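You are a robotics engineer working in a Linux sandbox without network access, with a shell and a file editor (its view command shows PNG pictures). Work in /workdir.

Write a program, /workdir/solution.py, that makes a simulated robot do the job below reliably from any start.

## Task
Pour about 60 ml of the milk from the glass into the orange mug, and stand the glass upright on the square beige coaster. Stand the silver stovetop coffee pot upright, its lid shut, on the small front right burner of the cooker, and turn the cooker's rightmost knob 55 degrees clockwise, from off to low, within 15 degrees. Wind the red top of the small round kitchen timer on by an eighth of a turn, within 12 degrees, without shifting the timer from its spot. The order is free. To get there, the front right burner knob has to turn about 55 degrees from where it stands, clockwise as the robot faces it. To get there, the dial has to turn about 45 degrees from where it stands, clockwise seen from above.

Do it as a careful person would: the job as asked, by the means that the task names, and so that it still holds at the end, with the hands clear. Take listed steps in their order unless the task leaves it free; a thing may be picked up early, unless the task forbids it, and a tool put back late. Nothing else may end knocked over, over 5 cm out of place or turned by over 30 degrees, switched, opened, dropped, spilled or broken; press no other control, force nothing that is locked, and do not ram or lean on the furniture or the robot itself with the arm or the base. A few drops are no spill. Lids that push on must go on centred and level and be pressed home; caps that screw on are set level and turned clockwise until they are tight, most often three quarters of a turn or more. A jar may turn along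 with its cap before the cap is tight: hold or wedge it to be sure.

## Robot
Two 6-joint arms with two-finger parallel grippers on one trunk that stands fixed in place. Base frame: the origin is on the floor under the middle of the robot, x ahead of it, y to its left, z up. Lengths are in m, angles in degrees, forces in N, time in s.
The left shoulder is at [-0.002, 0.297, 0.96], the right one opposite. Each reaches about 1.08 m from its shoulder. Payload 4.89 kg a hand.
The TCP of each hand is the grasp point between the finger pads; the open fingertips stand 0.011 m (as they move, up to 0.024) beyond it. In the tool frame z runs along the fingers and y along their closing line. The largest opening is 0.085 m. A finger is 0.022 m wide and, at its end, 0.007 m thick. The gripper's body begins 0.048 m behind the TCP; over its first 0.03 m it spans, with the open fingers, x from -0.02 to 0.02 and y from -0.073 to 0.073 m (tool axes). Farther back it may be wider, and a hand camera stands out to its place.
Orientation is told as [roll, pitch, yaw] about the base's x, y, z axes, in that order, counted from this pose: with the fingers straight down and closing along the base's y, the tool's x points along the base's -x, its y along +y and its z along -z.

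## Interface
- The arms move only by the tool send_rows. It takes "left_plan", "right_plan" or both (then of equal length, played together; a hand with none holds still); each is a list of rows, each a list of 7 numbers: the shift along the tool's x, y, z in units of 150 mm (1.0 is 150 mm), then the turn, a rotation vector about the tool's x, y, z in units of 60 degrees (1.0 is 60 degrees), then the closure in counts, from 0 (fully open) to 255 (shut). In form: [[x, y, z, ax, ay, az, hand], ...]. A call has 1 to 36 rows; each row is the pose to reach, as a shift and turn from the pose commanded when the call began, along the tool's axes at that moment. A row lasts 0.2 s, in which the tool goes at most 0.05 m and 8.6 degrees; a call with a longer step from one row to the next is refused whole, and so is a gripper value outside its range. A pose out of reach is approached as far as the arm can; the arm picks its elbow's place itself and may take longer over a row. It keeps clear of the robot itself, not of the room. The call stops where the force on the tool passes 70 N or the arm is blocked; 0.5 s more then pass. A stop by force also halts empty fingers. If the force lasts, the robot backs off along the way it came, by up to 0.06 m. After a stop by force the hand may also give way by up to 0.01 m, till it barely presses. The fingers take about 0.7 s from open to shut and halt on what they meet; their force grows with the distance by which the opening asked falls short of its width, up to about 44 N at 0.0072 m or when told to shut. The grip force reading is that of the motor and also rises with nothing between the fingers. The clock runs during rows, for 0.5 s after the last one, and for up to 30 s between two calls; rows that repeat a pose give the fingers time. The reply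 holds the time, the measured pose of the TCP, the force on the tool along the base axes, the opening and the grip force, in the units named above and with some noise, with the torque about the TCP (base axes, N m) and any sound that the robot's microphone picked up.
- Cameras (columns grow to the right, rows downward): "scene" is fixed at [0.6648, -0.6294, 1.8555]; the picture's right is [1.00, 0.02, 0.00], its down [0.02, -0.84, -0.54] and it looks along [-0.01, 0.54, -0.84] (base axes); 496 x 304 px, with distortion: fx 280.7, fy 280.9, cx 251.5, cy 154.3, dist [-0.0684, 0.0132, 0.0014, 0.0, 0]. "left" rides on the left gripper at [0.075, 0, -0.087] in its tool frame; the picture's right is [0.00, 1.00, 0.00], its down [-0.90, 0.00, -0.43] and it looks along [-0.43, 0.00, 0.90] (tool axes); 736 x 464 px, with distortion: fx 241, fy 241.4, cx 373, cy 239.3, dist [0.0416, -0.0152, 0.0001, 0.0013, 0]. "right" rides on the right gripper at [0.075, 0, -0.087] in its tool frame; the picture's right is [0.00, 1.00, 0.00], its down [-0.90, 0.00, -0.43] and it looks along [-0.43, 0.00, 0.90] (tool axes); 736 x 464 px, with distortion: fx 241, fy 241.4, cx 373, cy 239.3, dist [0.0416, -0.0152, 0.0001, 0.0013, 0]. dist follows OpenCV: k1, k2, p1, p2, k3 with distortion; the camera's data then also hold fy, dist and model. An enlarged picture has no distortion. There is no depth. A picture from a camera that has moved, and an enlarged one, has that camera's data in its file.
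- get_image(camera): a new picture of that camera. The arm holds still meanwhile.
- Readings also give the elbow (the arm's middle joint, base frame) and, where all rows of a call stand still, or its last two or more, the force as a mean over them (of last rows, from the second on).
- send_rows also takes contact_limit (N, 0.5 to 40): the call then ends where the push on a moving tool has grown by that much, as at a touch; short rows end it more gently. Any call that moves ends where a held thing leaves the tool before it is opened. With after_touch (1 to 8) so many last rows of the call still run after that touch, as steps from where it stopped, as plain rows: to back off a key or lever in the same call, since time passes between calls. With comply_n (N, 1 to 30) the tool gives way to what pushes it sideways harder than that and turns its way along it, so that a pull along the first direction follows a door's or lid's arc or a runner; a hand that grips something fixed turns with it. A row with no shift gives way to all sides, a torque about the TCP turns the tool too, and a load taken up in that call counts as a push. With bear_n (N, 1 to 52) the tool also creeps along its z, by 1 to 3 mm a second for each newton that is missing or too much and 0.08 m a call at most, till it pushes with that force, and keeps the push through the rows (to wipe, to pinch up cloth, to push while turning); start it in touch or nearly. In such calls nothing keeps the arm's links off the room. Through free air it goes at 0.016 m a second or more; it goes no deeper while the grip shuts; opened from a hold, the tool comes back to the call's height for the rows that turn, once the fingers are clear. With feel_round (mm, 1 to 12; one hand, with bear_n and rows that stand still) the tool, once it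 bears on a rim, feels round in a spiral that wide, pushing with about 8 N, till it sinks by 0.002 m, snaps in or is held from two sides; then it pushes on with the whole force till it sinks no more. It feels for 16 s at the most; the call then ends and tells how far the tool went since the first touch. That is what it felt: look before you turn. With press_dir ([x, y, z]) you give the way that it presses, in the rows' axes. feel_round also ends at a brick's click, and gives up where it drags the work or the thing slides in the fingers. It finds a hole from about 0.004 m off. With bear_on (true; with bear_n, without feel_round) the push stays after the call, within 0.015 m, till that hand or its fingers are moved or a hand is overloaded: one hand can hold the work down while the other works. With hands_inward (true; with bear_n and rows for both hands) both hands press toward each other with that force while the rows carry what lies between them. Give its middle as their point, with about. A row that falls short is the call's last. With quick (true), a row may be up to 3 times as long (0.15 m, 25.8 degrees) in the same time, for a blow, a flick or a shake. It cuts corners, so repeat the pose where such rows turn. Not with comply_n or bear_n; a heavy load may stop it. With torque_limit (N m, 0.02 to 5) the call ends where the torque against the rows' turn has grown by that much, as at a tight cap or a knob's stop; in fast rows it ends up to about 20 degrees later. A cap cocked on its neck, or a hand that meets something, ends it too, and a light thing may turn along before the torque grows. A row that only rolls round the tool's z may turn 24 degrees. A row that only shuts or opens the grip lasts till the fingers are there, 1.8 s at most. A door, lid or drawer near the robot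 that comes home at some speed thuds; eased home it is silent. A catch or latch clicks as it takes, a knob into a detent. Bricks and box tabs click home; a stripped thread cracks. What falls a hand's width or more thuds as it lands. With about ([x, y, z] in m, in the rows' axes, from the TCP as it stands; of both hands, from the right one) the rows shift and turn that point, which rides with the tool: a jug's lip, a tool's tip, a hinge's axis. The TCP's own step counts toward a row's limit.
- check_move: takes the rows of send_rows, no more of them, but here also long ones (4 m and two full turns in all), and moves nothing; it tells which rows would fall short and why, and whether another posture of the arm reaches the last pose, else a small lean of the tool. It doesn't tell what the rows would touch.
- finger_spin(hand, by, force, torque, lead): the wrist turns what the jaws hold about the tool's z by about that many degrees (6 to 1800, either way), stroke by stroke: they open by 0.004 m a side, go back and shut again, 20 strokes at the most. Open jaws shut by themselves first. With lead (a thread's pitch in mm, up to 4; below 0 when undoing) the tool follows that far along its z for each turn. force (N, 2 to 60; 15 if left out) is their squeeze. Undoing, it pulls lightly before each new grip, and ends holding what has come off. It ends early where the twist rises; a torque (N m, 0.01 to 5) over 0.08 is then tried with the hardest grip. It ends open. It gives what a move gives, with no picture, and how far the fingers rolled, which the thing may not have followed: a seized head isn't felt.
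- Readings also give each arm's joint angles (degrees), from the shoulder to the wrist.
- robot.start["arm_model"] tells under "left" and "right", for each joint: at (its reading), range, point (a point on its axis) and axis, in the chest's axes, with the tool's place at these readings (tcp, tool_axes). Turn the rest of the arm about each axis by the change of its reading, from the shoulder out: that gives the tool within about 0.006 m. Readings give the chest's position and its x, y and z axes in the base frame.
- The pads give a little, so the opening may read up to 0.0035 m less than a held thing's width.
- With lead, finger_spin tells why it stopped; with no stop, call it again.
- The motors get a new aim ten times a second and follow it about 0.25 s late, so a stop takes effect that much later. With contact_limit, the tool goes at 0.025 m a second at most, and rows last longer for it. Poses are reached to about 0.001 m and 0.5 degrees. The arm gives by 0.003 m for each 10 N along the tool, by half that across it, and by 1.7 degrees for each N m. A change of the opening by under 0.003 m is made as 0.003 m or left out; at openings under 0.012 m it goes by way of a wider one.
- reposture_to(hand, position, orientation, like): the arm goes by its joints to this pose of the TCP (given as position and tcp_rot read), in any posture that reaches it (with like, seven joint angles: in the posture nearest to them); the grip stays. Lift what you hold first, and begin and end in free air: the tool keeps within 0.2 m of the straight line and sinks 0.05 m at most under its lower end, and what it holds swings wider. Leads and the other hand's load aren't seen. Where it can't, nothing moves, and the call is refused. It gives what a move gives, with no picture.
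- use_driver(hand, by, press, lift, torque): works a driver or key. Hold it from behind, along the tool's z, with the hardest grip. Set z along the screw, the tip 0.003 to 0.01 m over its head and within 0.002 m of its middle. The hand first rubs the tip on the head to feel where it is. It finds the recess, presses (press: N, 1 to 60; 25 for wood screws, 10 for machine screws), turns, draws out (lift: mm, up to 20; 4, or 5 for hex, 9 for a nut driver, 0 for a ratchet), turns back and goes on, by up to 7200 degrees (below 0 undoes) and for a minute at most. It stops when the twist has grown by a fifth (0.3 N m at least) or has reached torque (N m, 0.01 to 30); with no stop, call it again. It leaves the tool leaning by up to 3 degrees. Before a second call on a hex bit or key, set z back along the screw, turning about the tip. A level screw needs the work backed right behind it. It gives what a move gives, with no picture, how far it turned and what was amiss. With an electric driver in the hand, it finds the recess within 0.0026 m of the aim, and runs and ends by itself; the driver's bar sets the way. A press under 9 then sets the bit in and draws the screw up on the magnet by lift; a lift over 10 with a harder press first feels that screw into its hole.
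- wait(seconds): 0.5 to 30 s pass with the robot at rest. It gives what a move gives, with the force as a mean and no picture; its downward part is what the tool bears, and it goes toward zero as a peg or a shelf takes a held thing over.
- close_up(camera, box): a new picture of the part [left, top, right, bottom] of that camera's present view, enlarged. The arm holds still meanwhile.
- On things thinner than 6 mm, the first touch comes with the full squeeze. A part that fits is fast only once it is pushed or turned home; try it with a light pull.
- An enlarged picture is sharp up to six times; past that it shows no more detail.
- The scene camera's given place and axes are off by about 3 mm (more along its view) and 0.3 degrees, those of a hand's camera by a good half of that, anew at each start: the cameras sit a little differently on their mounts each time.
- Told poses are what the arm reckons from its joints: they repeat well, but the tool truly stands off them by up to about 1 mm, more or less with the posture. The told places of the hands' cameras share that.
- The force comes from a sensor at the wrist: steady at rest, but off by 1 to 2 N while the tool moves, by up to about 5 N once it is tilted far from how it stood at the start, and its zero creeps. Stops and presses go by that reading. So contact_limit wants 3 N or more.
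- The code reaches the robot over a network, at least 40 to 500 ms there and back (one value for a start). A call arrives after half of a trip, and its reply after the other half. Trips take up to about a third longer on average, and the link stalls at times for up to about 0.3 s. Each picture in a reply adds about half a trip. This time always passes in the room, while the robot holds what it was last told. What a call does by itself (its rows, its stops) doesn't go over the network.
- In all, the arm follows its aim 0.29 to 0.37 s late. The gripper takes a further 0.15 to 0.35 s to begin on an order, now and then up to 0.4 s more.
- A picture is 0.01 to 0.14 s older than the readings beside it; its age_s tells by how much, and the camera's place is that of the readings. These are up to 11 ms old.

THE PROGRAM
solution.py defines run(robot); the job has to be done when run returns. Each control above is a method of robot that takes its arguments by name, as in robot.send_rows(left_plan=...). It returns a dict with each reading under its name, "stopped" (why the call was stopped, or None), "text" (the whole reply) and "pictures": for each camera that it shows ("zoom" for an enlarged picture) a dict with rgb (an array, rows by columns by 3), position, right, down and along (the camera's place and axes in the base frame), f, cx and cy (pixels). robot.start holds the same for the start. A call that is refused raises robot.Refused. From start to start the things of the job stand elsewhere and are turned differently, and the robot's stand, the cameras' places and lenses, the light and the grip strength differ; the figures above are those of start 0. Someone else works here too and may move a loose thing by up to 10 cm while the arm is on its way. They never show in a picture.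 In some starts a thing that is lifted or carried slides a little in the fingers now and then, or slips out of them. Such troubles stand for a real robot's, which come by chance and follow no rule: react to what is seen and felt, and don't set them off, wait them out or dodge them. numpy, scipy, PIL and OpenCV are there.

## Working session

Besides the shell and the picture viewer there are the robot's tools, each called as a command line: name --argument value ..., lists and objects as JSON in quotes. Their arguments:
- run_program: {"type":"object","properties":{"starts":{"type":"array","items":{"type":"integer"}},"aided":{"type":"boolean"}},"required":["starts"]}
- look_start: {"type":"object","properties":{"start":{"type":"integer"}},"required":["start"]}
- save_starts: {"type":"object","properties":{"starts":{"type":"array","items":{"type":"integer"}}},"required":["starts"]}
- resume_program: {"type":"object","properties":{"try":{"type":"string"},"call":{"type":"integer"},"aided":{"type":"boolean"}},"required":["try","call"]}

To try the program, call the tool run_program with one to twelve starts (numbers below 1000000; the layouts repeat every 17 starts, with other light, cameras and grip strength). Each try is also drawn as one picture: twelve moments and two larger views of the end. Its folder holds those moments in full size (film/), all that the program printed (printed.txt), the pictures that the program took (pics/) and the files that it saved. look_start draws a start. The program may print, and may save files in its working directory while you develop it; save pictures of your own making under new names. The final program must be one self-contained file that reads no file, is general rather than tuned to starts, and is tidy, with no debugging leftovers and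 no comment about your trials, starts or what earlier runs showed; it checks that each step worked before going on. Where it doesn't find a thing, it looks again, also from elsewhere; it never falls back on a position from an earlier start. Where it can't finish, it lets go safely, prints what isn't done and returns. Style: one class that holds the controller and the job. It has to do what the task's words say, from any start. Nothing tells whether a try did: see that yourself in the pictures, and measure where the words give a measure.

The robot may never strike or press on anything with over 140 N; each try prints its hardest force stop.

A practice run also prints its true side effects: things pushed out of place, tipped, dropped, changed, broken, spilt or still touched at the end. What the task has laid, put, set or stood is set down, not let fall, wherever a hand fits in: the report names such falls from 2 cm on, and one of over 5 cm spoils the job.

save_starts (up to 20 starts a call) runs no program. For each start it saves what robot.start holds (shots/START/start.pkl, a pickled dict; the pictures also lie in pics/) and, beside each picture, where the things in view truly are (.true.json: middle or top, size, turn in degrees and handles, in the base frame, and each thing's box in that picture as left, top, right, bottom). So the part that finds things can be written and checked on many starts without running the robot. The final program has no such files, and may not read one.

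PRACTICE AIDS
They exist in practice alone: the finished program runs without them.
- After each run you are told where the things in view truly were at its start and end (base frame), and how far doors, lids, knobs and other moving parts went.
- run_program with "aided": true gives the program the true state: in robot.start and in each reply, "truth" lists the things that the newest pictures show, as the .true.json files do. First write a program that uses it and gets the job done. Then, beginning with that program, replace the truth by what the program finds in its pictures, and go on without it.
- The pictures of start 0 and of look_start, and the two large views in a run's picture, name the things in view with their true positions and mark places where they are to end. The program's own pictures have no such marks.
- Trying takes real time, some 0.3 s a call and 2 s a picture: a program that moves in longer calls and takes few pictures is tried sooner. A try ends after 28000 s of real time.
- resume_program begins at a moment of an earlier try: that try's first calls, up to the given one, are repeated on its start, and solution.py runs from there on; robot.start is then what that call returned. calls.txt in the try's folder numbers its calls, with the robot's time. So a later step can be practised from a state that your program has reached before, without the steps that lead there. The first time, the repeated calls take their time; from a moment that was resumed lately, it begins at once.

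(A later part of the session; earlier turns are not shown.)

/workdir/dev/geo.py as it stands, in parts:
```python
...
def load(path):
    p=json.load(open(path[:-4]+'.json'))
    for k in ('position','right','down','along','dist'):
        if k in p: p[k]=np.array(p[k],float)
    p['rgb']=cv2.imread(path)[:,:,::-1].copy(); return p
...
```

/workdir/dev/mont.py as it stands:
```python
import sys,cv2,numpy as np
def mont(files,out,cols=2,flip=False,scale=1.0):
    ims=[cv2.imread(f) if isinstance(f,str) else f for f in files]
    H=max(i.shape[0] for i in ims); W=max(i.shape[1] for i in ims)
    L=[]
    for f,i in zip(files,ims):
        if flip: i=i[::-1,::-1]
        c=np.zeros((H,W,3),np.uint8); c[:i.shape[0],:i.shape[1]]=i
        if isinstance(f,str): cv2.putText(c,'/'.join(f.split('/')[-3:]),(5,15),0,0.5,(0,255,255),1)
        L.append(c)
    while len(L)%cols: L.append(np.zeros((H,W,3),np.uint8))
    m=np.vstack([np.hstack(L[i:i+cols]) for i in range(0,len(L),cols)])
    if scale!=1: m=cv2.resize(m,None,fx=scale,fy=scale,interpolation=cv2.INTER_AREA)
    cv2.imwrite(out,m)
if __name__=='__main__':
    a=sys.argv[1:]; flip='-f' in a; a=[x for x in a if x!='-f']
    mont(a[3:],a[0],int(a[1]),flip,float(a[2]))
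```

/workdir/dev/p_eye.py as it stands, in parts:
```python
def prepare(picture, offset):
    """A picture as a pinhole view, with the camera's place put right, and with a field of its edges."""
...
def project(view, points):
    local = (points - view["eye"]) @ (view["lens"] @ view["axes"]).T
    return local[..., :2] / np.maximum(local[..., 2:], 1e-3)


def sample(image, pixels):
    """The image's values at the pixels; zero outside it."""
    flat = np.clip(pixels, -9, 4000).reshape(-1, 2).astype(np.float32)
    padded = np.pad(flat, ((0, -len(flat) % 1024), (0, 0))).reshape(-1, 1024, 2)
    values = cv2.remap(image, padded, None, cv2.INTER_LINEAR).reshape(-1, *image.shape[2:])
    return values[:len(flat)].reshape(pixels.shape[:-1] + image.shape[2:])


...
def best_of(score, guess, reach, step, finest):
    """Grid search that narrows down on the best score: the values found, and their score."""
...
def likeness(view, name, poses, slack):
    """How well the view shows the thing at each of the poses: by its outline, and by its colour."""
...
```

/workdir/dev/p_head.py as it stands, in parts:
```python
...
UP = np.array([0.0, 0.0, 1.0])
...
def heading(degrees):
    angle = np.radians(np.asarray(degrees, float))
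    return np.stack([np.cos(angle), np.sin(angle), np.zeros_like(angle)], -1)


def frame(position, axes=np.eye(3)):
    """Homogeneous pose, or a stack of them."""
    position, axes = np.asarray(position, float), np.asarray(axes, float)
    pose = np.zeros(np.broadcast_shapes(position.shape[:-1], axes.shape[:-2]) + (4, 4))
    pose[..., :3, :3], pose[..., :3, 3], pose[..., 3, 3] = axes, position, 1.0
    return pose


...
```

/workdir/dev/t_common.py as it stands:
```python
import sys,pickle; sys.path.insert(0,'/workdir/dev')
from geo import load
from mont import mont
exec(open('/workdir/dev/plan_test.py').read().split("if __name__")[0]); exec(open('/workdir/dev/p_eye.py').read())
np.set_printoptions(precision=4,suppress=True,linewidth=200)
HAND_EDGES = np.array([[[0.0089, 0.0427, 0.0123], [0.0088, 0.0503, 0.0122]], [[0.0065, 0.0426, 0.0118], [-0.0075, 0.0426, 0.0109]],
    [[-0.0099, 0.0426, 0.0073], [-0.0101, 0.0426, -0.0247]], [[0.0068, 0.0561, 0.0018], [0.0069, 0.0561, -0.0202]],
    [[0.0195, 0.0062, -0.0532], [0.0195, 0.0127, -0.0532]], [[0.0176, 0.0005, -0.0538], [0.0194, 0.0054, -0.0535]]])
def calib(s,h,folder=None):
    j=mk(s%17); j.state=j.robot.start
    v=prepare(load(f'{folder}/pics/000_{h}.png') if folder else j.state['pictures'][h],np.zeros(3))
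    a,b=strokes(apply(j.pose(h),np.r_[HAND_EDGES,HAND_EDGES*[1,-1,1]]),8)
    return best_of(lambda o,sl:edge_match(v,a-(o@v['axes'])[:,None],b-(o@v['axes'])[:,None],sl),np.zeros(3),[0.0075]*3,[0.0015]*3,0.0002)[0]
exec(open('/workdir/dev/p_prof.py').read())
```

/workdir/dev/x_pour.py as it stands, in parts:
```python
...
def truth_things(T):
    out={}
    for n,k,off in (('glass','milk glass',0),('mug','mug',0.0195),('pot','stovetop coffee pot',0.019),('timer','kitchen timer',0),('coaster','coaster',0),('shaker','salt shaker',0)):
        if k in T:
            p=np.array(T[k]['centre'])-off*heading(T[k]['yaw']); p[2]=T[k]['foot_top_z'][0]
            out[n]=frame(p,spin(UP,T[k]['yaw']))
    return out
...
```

View /tmp/m.png

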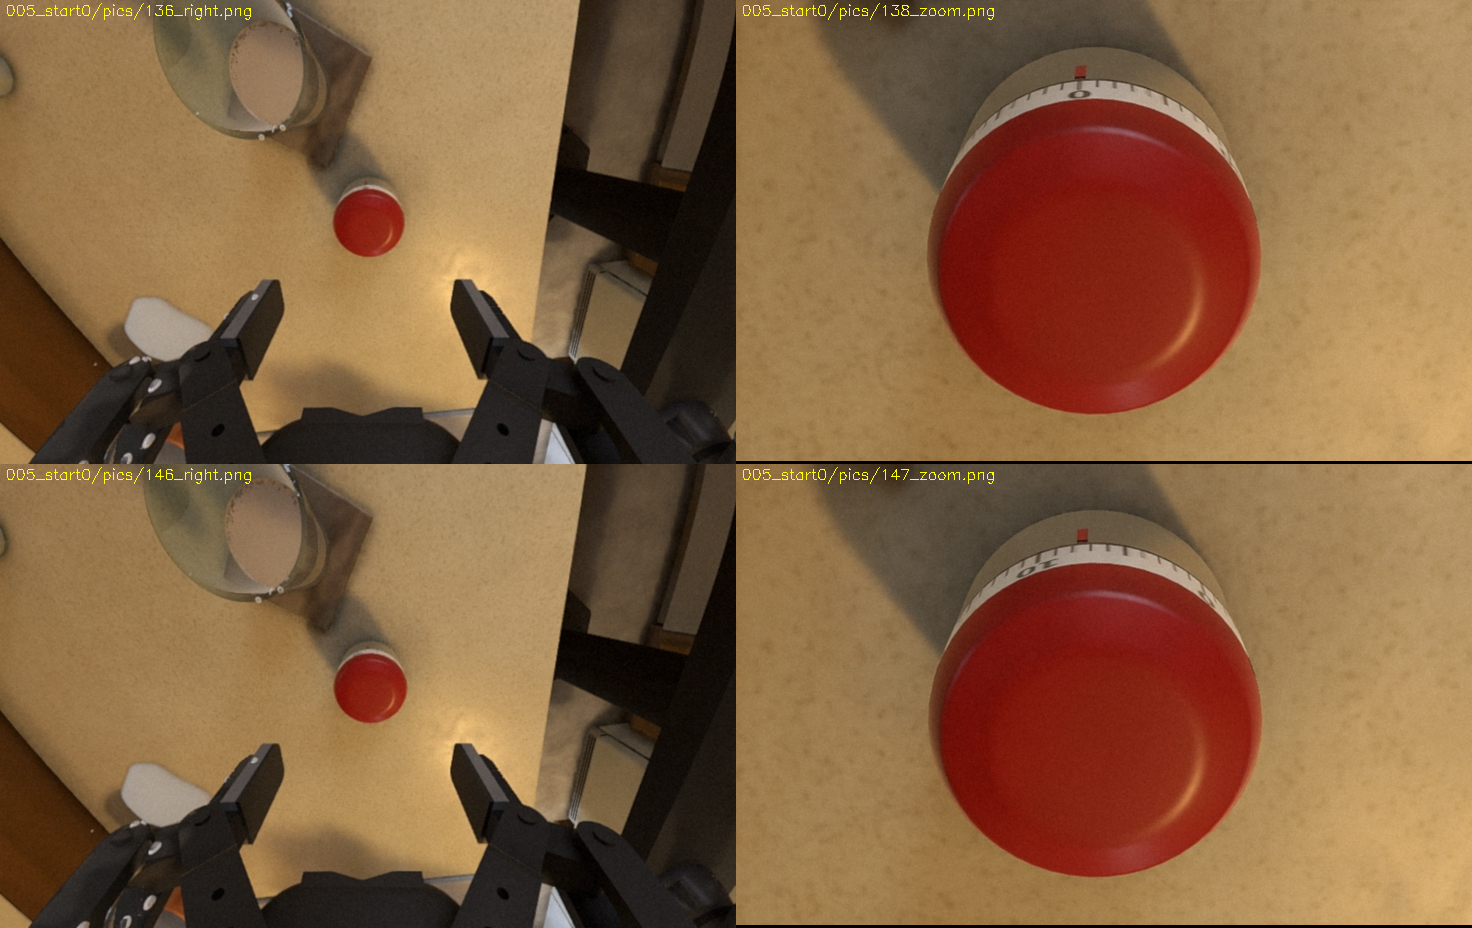

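```bash
cd /workdir; cat > /tmp/t13.py <<'E'
exec(open('dev/t_common.py').read())
ims=[]
for s in range(1,13):
    F=f'runs/006_start{s}'; TT=pickle.load(open(F+'/truth.pkl','rb'))['truth']; T=truth_things(TT)
    p=load(F+'/pics/012_zoom.png'); v=prepare(p,calib(s,'right',F)); c=T['timer'][:3,3]
    g,sc=best_of(lambda q,sl:likeness(v,'timer',frame(q),sl),c,[0.008,0.008,0],[0.002]*3,0.0003)
    e=v['eye']-g; az=np.degrees(np.arctan2(e[1],e[0])); a=az+np.arange(-80,80,0.4); h=np.arange(0.055,0.015,-0.00025)
    im=sample(p['rgb'],project(v,g+0.031*heading(a)+h[:,None,None]*UP))[:,:,::-1].copy()
    y=(TT['kitchen timer']['yaw']-az+180)%360-180; cv2.putText(im,'%d yaw-az %d'%(s,y),(3,150),0,0.5,(255,255,0)); ims.append(im)
mont(ims,'/tmp/m2.png',4)
E
python3 /tmp/t13.py
```

```text
(no output)
```

View /tmp/m2.png

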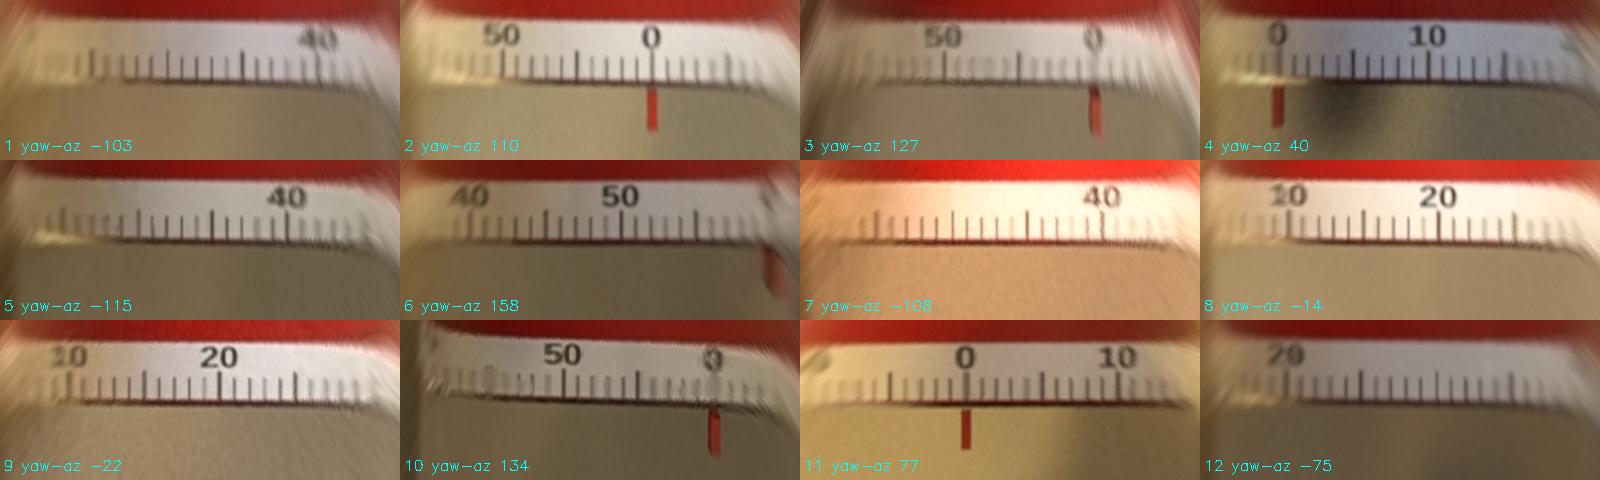

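```bash
cd /workdir; ls -la dev; cat dev/p_head.py; cat dev/p_prof.py
```

```text
total 96
drwxr-xr-x 2 agent agent  4096 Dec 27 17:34 .
drwxr-xr-x 7 agent agent  4096 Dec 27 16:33 ..
-rw-r--r-- 1 agent agent  2444 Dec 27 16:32 base.py
-rw-r--r-- 1 agent agent  1354 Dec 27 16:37 geo.py
-rw-r--r-- 1 agent agent  1169 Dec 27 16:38 kin.py
-rw-r--r-- 1 agent agent   846 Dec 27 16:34 mont.py
-rw-r--r-- 1 agent agent 18014 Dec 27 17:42 p_ctl.py
-rw-r--r-- 1 agent agent  7769 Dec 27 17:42 p_eye.py
-rw-r--r-- 1 agent agent  6143 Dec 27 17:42 p_head.py
-rw-r--r-- 1 agent agent  1435 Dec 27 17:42 p_prof.py
-rw-r--r-- 1 agent agent  2409 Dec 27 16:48 plan_test.py
-rw-r--r-- 1 agent agent  1062 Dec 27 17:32 t_common.py
-rw-r--r-- 1 agent agent  5251 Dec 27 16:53 x_exp1.py
-rw-r--r-- 1 agent agent  6316 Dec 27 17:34 x_pour.py
-rw-r--r-- 1 agent agent  1571 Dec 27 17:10 x_survey.py
-rw-r--r-- 1 agent agent  2091 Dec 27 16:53 x_truth.py
"""Pour milk, put the coffee pot on the burner, turn the knob to low and wind the timer."""
import cv2
import numpy as np
from scipy.spatial.transform import Rotation

UP = np.array([0.0, 0.0, 1.0])
HANDS = ("left", "right")
FINGERS_DOWN = np.diag([-1.0, 1.0, -1.0])
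FINGERS_AHEAD = np.array([[0.0, 0.0, 1.0], [0.0, -1.0, 0.0], [1.0, 0.0, 0.0]])
OPEN = 0.085

# The job.
POUR_ML = 60.0
KNOB_TURN = 55.0
TIMER_TURN = 45.0

# The arm's links.
UPPER_ARM, FOREARM, WRIST_OFFSET, WRIST_LINK, TOOL_LENGTH = 0.425, 0.392, 0.134, 0.1, 0.242

# The furniture, as boxes whose x and y count from the middle of the front right burner.
COUNTER, BURNER_TOP = 0.91, 0.928
FURNITURE = np.array([
    [[-0.14, -2.0, 0.0], [1.0, 2.0, COUNTER]],
    [[-0.24, -0.19, 0.0], [0.45, 0.57, 0.92]],
    [[-0.09, -0.1, 0.0], [0.33, 0.48, BURNER_TOP]],
    [[0.365, -0.195, 0.0], [0.6, 0.575, 1.155]],
    [[0.345, -0.05, 1.025], [0.6, 0.53, 1.075]],
    [[0.44, -2.0, 0.0], [1.0, 2.0, 1.3]],
    [[0.3, -2.0, 1.32], [1.0, 2.0, 2.5]],
    [[-1.0, -2.0, 0.0], [1.0, -0.93, 0.97]],
    [[-1.0, -2.0, 0.0], [1.0, -1.2, 2.5]]])
KNOB_FROM_BURNER = np.array([0.347, -0.12, 0.122])

# The loose things, as upright cylinders (x, y, radius, foot, top); a handle lies along x.
SOLIDS = {
    "glass": [(0, 0, 0.034, 0, 0.1)],
    "mug": [(0, 0, 0.04, 0, 0.095), (0.052, 0, 0.009, 0.012, 0.087), (0.07, 0, 0.009, 0.015, 0.084)],
    "pot": [(0, 0, 0.05, 0, 0.025), (0, 0, 0.045, 0.025, 0.125), (0, 0, 0.051, 0.125, 0.158),
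            (0, -0.027, 0.011, 0.158, 0.178), (0.062, 0, 0.009, 0.13, 0.152), (0.079, 0, 0.009, 0.085, 0.15)],
    "timer": [(0, 0, 0.031, 0, 0.063)],
    "coaster": [(0, 0, 0.06, 0, 0.007)],
    "shaker": [(0, 0, 0.022, 0, 0.07)]}
GLASS_TOP, GLASS_FLOOR, MUG_TOP, COASTER_TOP = 0.1, 0.009, 0.095, 0.007
POT_WAIST, DIAL_GRIP, GLASS_GRIP = 0.074, 0.058, 0.046


def spin(axis, degrees):
    """Rotation matrix, or a stack of them, about an axis."""
    angle = np.radians(np.asarray(degrees, float))[..., None]
    return Rotation.from_rotvec(angle * np.asarray(axis, float)).as_matrix()


def heading(degrees):
    angle = np.radians(np.asarray(degrees, float))
    return np.stack([np.cos(angle), np.sin(angle), np.zeros_like(angle)], -1)


def frame(position, axes=np.eye(3)):
    """Homogeneous pose, or a stack of them."""
    position, axes = np.asarray(position, float), np.asarray(axes, float)
    pose = np.zeros(np.broadcast_shapes(position.shape[:-1], axes.shape[:-2]) + (4, 4))
    pose[..., :3, :3], pose[..., :3, 3], pose[..., 3, 3] = axes, position, 1.0
    return pose


def shifted(pose, by):
    return frame(pose[..., :3, 3] + by, pose[..., :3, :3])


def backed(pose, by):
    """The pose drawn back along the fingers."""
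    return shifted(pose, -by * pose[..., :3, 2])


def apply(pose, points):
    return points @ np.swapaxes(pose[..., :3, :3], -1, -2) + pose[..., None, :3, 3]


def side_axes(azimuth, pitch):
    """Tool axes with the camera on top and the fingers pointing along the azimuth, pitched down."""
    return spin(UP, azimuth) @ spin([0, 1, 0], pitch) @ FINGERS_AHEAD


def line(start, goal, step=0.04, turn=7.5, eased=False):
    """Poses along the straight way from start (left out) to goal."""
    shift = goal[:3, 3] - start[:3, 3]
    twist = Rotation.from_matrix(start[:3, :3].T @ goal[:3, :3]).as_rotvec()
    rows = max(np.linalg.norm(shift) / step, np.degrees(np.linalg.norm(twist)) / turn)
    count = int(np.ceil(rows * np.pi / 2 + 1 if eased else max(rows, 1)))
    share = np.arange(1, count + 1)[:, None] / count
    if eased:
        share = (1 - np.cos(np.pi * share)) / 2
    return frame(start[:3, 3] + share * shift, start[:3, :3] @ Rotation.from_rotvec(share * twist).as_matrix())


def through(poses, **pace):
    return np.concatenate([line(a, b, **pace) for a, b in zip(poses, poses[1:])])


def inner_radius(height):
    return 0.0266 + 0.05 * height


def outer_radius(height):
    return 0.0288 + 0.047 * height


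def milk_at_level(level):
    """Millilitres in the upright glass when the milk stands this high over its foot."""
    low, high = inner_radius(GLASS_FLOOR), inner_radius(level)
    return 1e6 * np.pi * (level - GLASS_FLOOR) * (low * low + low * high + high * high) / 3


def tilt_that_keeps(millilitres):
    """The tilt at which the glass holds just this much."""
    tilts = np.arange(88.0, 4.0, -0.5)
    slab = (GLASS_TOP - GLASS_FLOOR) / 100
    height = GLASS_FLOOR + slab * (np.arange(100) + 0.5)
    radius = inner_radius(height)
    chord = inner_radius(GLASS_TOP) - (GLASS_TOP - height) / np.tan(np.radians(tilts))[:, None]
    angle = np.arccos(np.clip(chord / radius, -1, 1))
    kept = 1e6 * slab * (radius ** 2 * (angle - np.sin(2 * angle) / 2)).sum(1)
    return float(np.interp(millilitres, kept, tilts))


def hand_balls(gap):
    """The hand as balls (x, y, z, radius) in the tool frame."""
    half, reach = gap / 2, 0.013 * (1 - (gap / OPEN) ** 2)
    balls = [(0.075, 0, -0.097, 0.025), (0.05, 0, -0.122, 0.018), (0, 0, -0.095, 0.038), (0, 0, -0.125, 0.04),
             (-0.036, 0, -0.082, 0.018)]
    for side in (-1, 1):
        balls += [(x, side * (half + 0.004), z + reach, 0.005) for x in (-0.007, 0.007) for z in (0.007, -0.003, -0.013)]
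        balls += [(0, side * (half + 0.009), reach - 0.024, 0.013), (0, side * (half + 0.02), reach - 0.039, 0.015),
                  (0, side * (half / 2 + 0.042), -0.06, 0.015), (0, side * 0.058, -0.083, 0.016)]
        balls += [(x, side * (half / 2 + 0.012), -0.056, 0.011) for x in (-0.01, 0.01)]
    return np.array(balls)


def load_balls(name):
    """A carried thing as small balls on its surface, in its own frame."""
    balls = []
    for x, y, radius, foot, top in SOLIDS[name]:
        for z in np.linspace(foot, top, int((top - foot) / (0.0125 if name == "glass" else 0.03)) + 2):
            if radius < 0.015:
                balls.append([[x, y, z, radius]])
            else:
                ring = heading(np.arange(0, 360, 22.5)) * (outer_radius(z) if name == "glass" else radius)
                balls.append(np.c_[ring + [x, y, z], np.zeros(len(ring))])
    return np.concatenate(balls)


PROFILES = {
    "glass": ([(0.1005, 0.033)], [(0.001, 0.0275), (0.0097, 0.027)], [(0, 0.0275, 0.1, 0.0325)]),
    "mug": ([(0.095, 0.038)], [(0.0005, 0.0375)], [(0, 0.0377, 0.095, 0.0392)]),
    "pot": ([(0.155, 0.049)], [(0.001, 0.048), (0.082, 0.039)], [(0, 0.0485, 0.06, 0.039), (0.066, 0.0402, 0.082, 0.0402), (0.088, 0.0378, 0.15, 0.049)]),
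    "timer": ([(0.056, 0.029)], [(0.002, 0.031), (0.0345, 0.031), (0.0495, 0.0305)], [(0, 0.0305, 0.052, 0.0302)]),
    "shaker": ([(0.067, 0.012)], [(0, 0.019), (0.055, 0.014)], [(0, 0.02, 0.034, 0.021), (0.034, 0.021, 0.055, 0.013)])}
REDNESS = {"glass": (0.06, -1, 0.1), "mug": (0.03, 0.25, 0.9), "pot": (0.04, -1, 0.2), "timer": (0.06, 0.7, 3),
           "coaster": (0.007, -0.05, 0.3), "shaker": (0.02, -1, 0.1)}
HANDLES = {"mug": [(0.05, 0, 0.079), (0.062, 0, 0.078), (0.072, 0, 0.068), (0.073, 0, 0.05), (0.069, 0, 0.032), (0.058, 0, 0.022)],
           "pot": [(0.06, 0, 0.14), (0.074, 0, 0.138), (0.079, 0, 0.122), (0.079, 0, 0.108), (0.079, 0, 0.094),
                   (0, -0.027, 0.172), (0, -0.027, 0.168)]}
HAND_EDGES = np.array([[[0.0089, 0.0427, 0.0123], [0.0088, 0.0503, 0.0122]], [[0.0065, 0.0426, 0.0118], [-0.0075, 0.0426, 0.0109]],
    [[-0.0099, 0.0426, 0.0073], [-0.0101, 0.0426, -0.0247]], [[0.0068, 0.0561, 0.0018], [0.0069, 0.0561, -0.0202]],
    [[0.0195, 0.0062, -0.0532], [0.0195, 0.0127, -0.0532]], [[0.0176, 0.0005, -0.0538], [0.0194, 0.0054, -0.0535]]])
```

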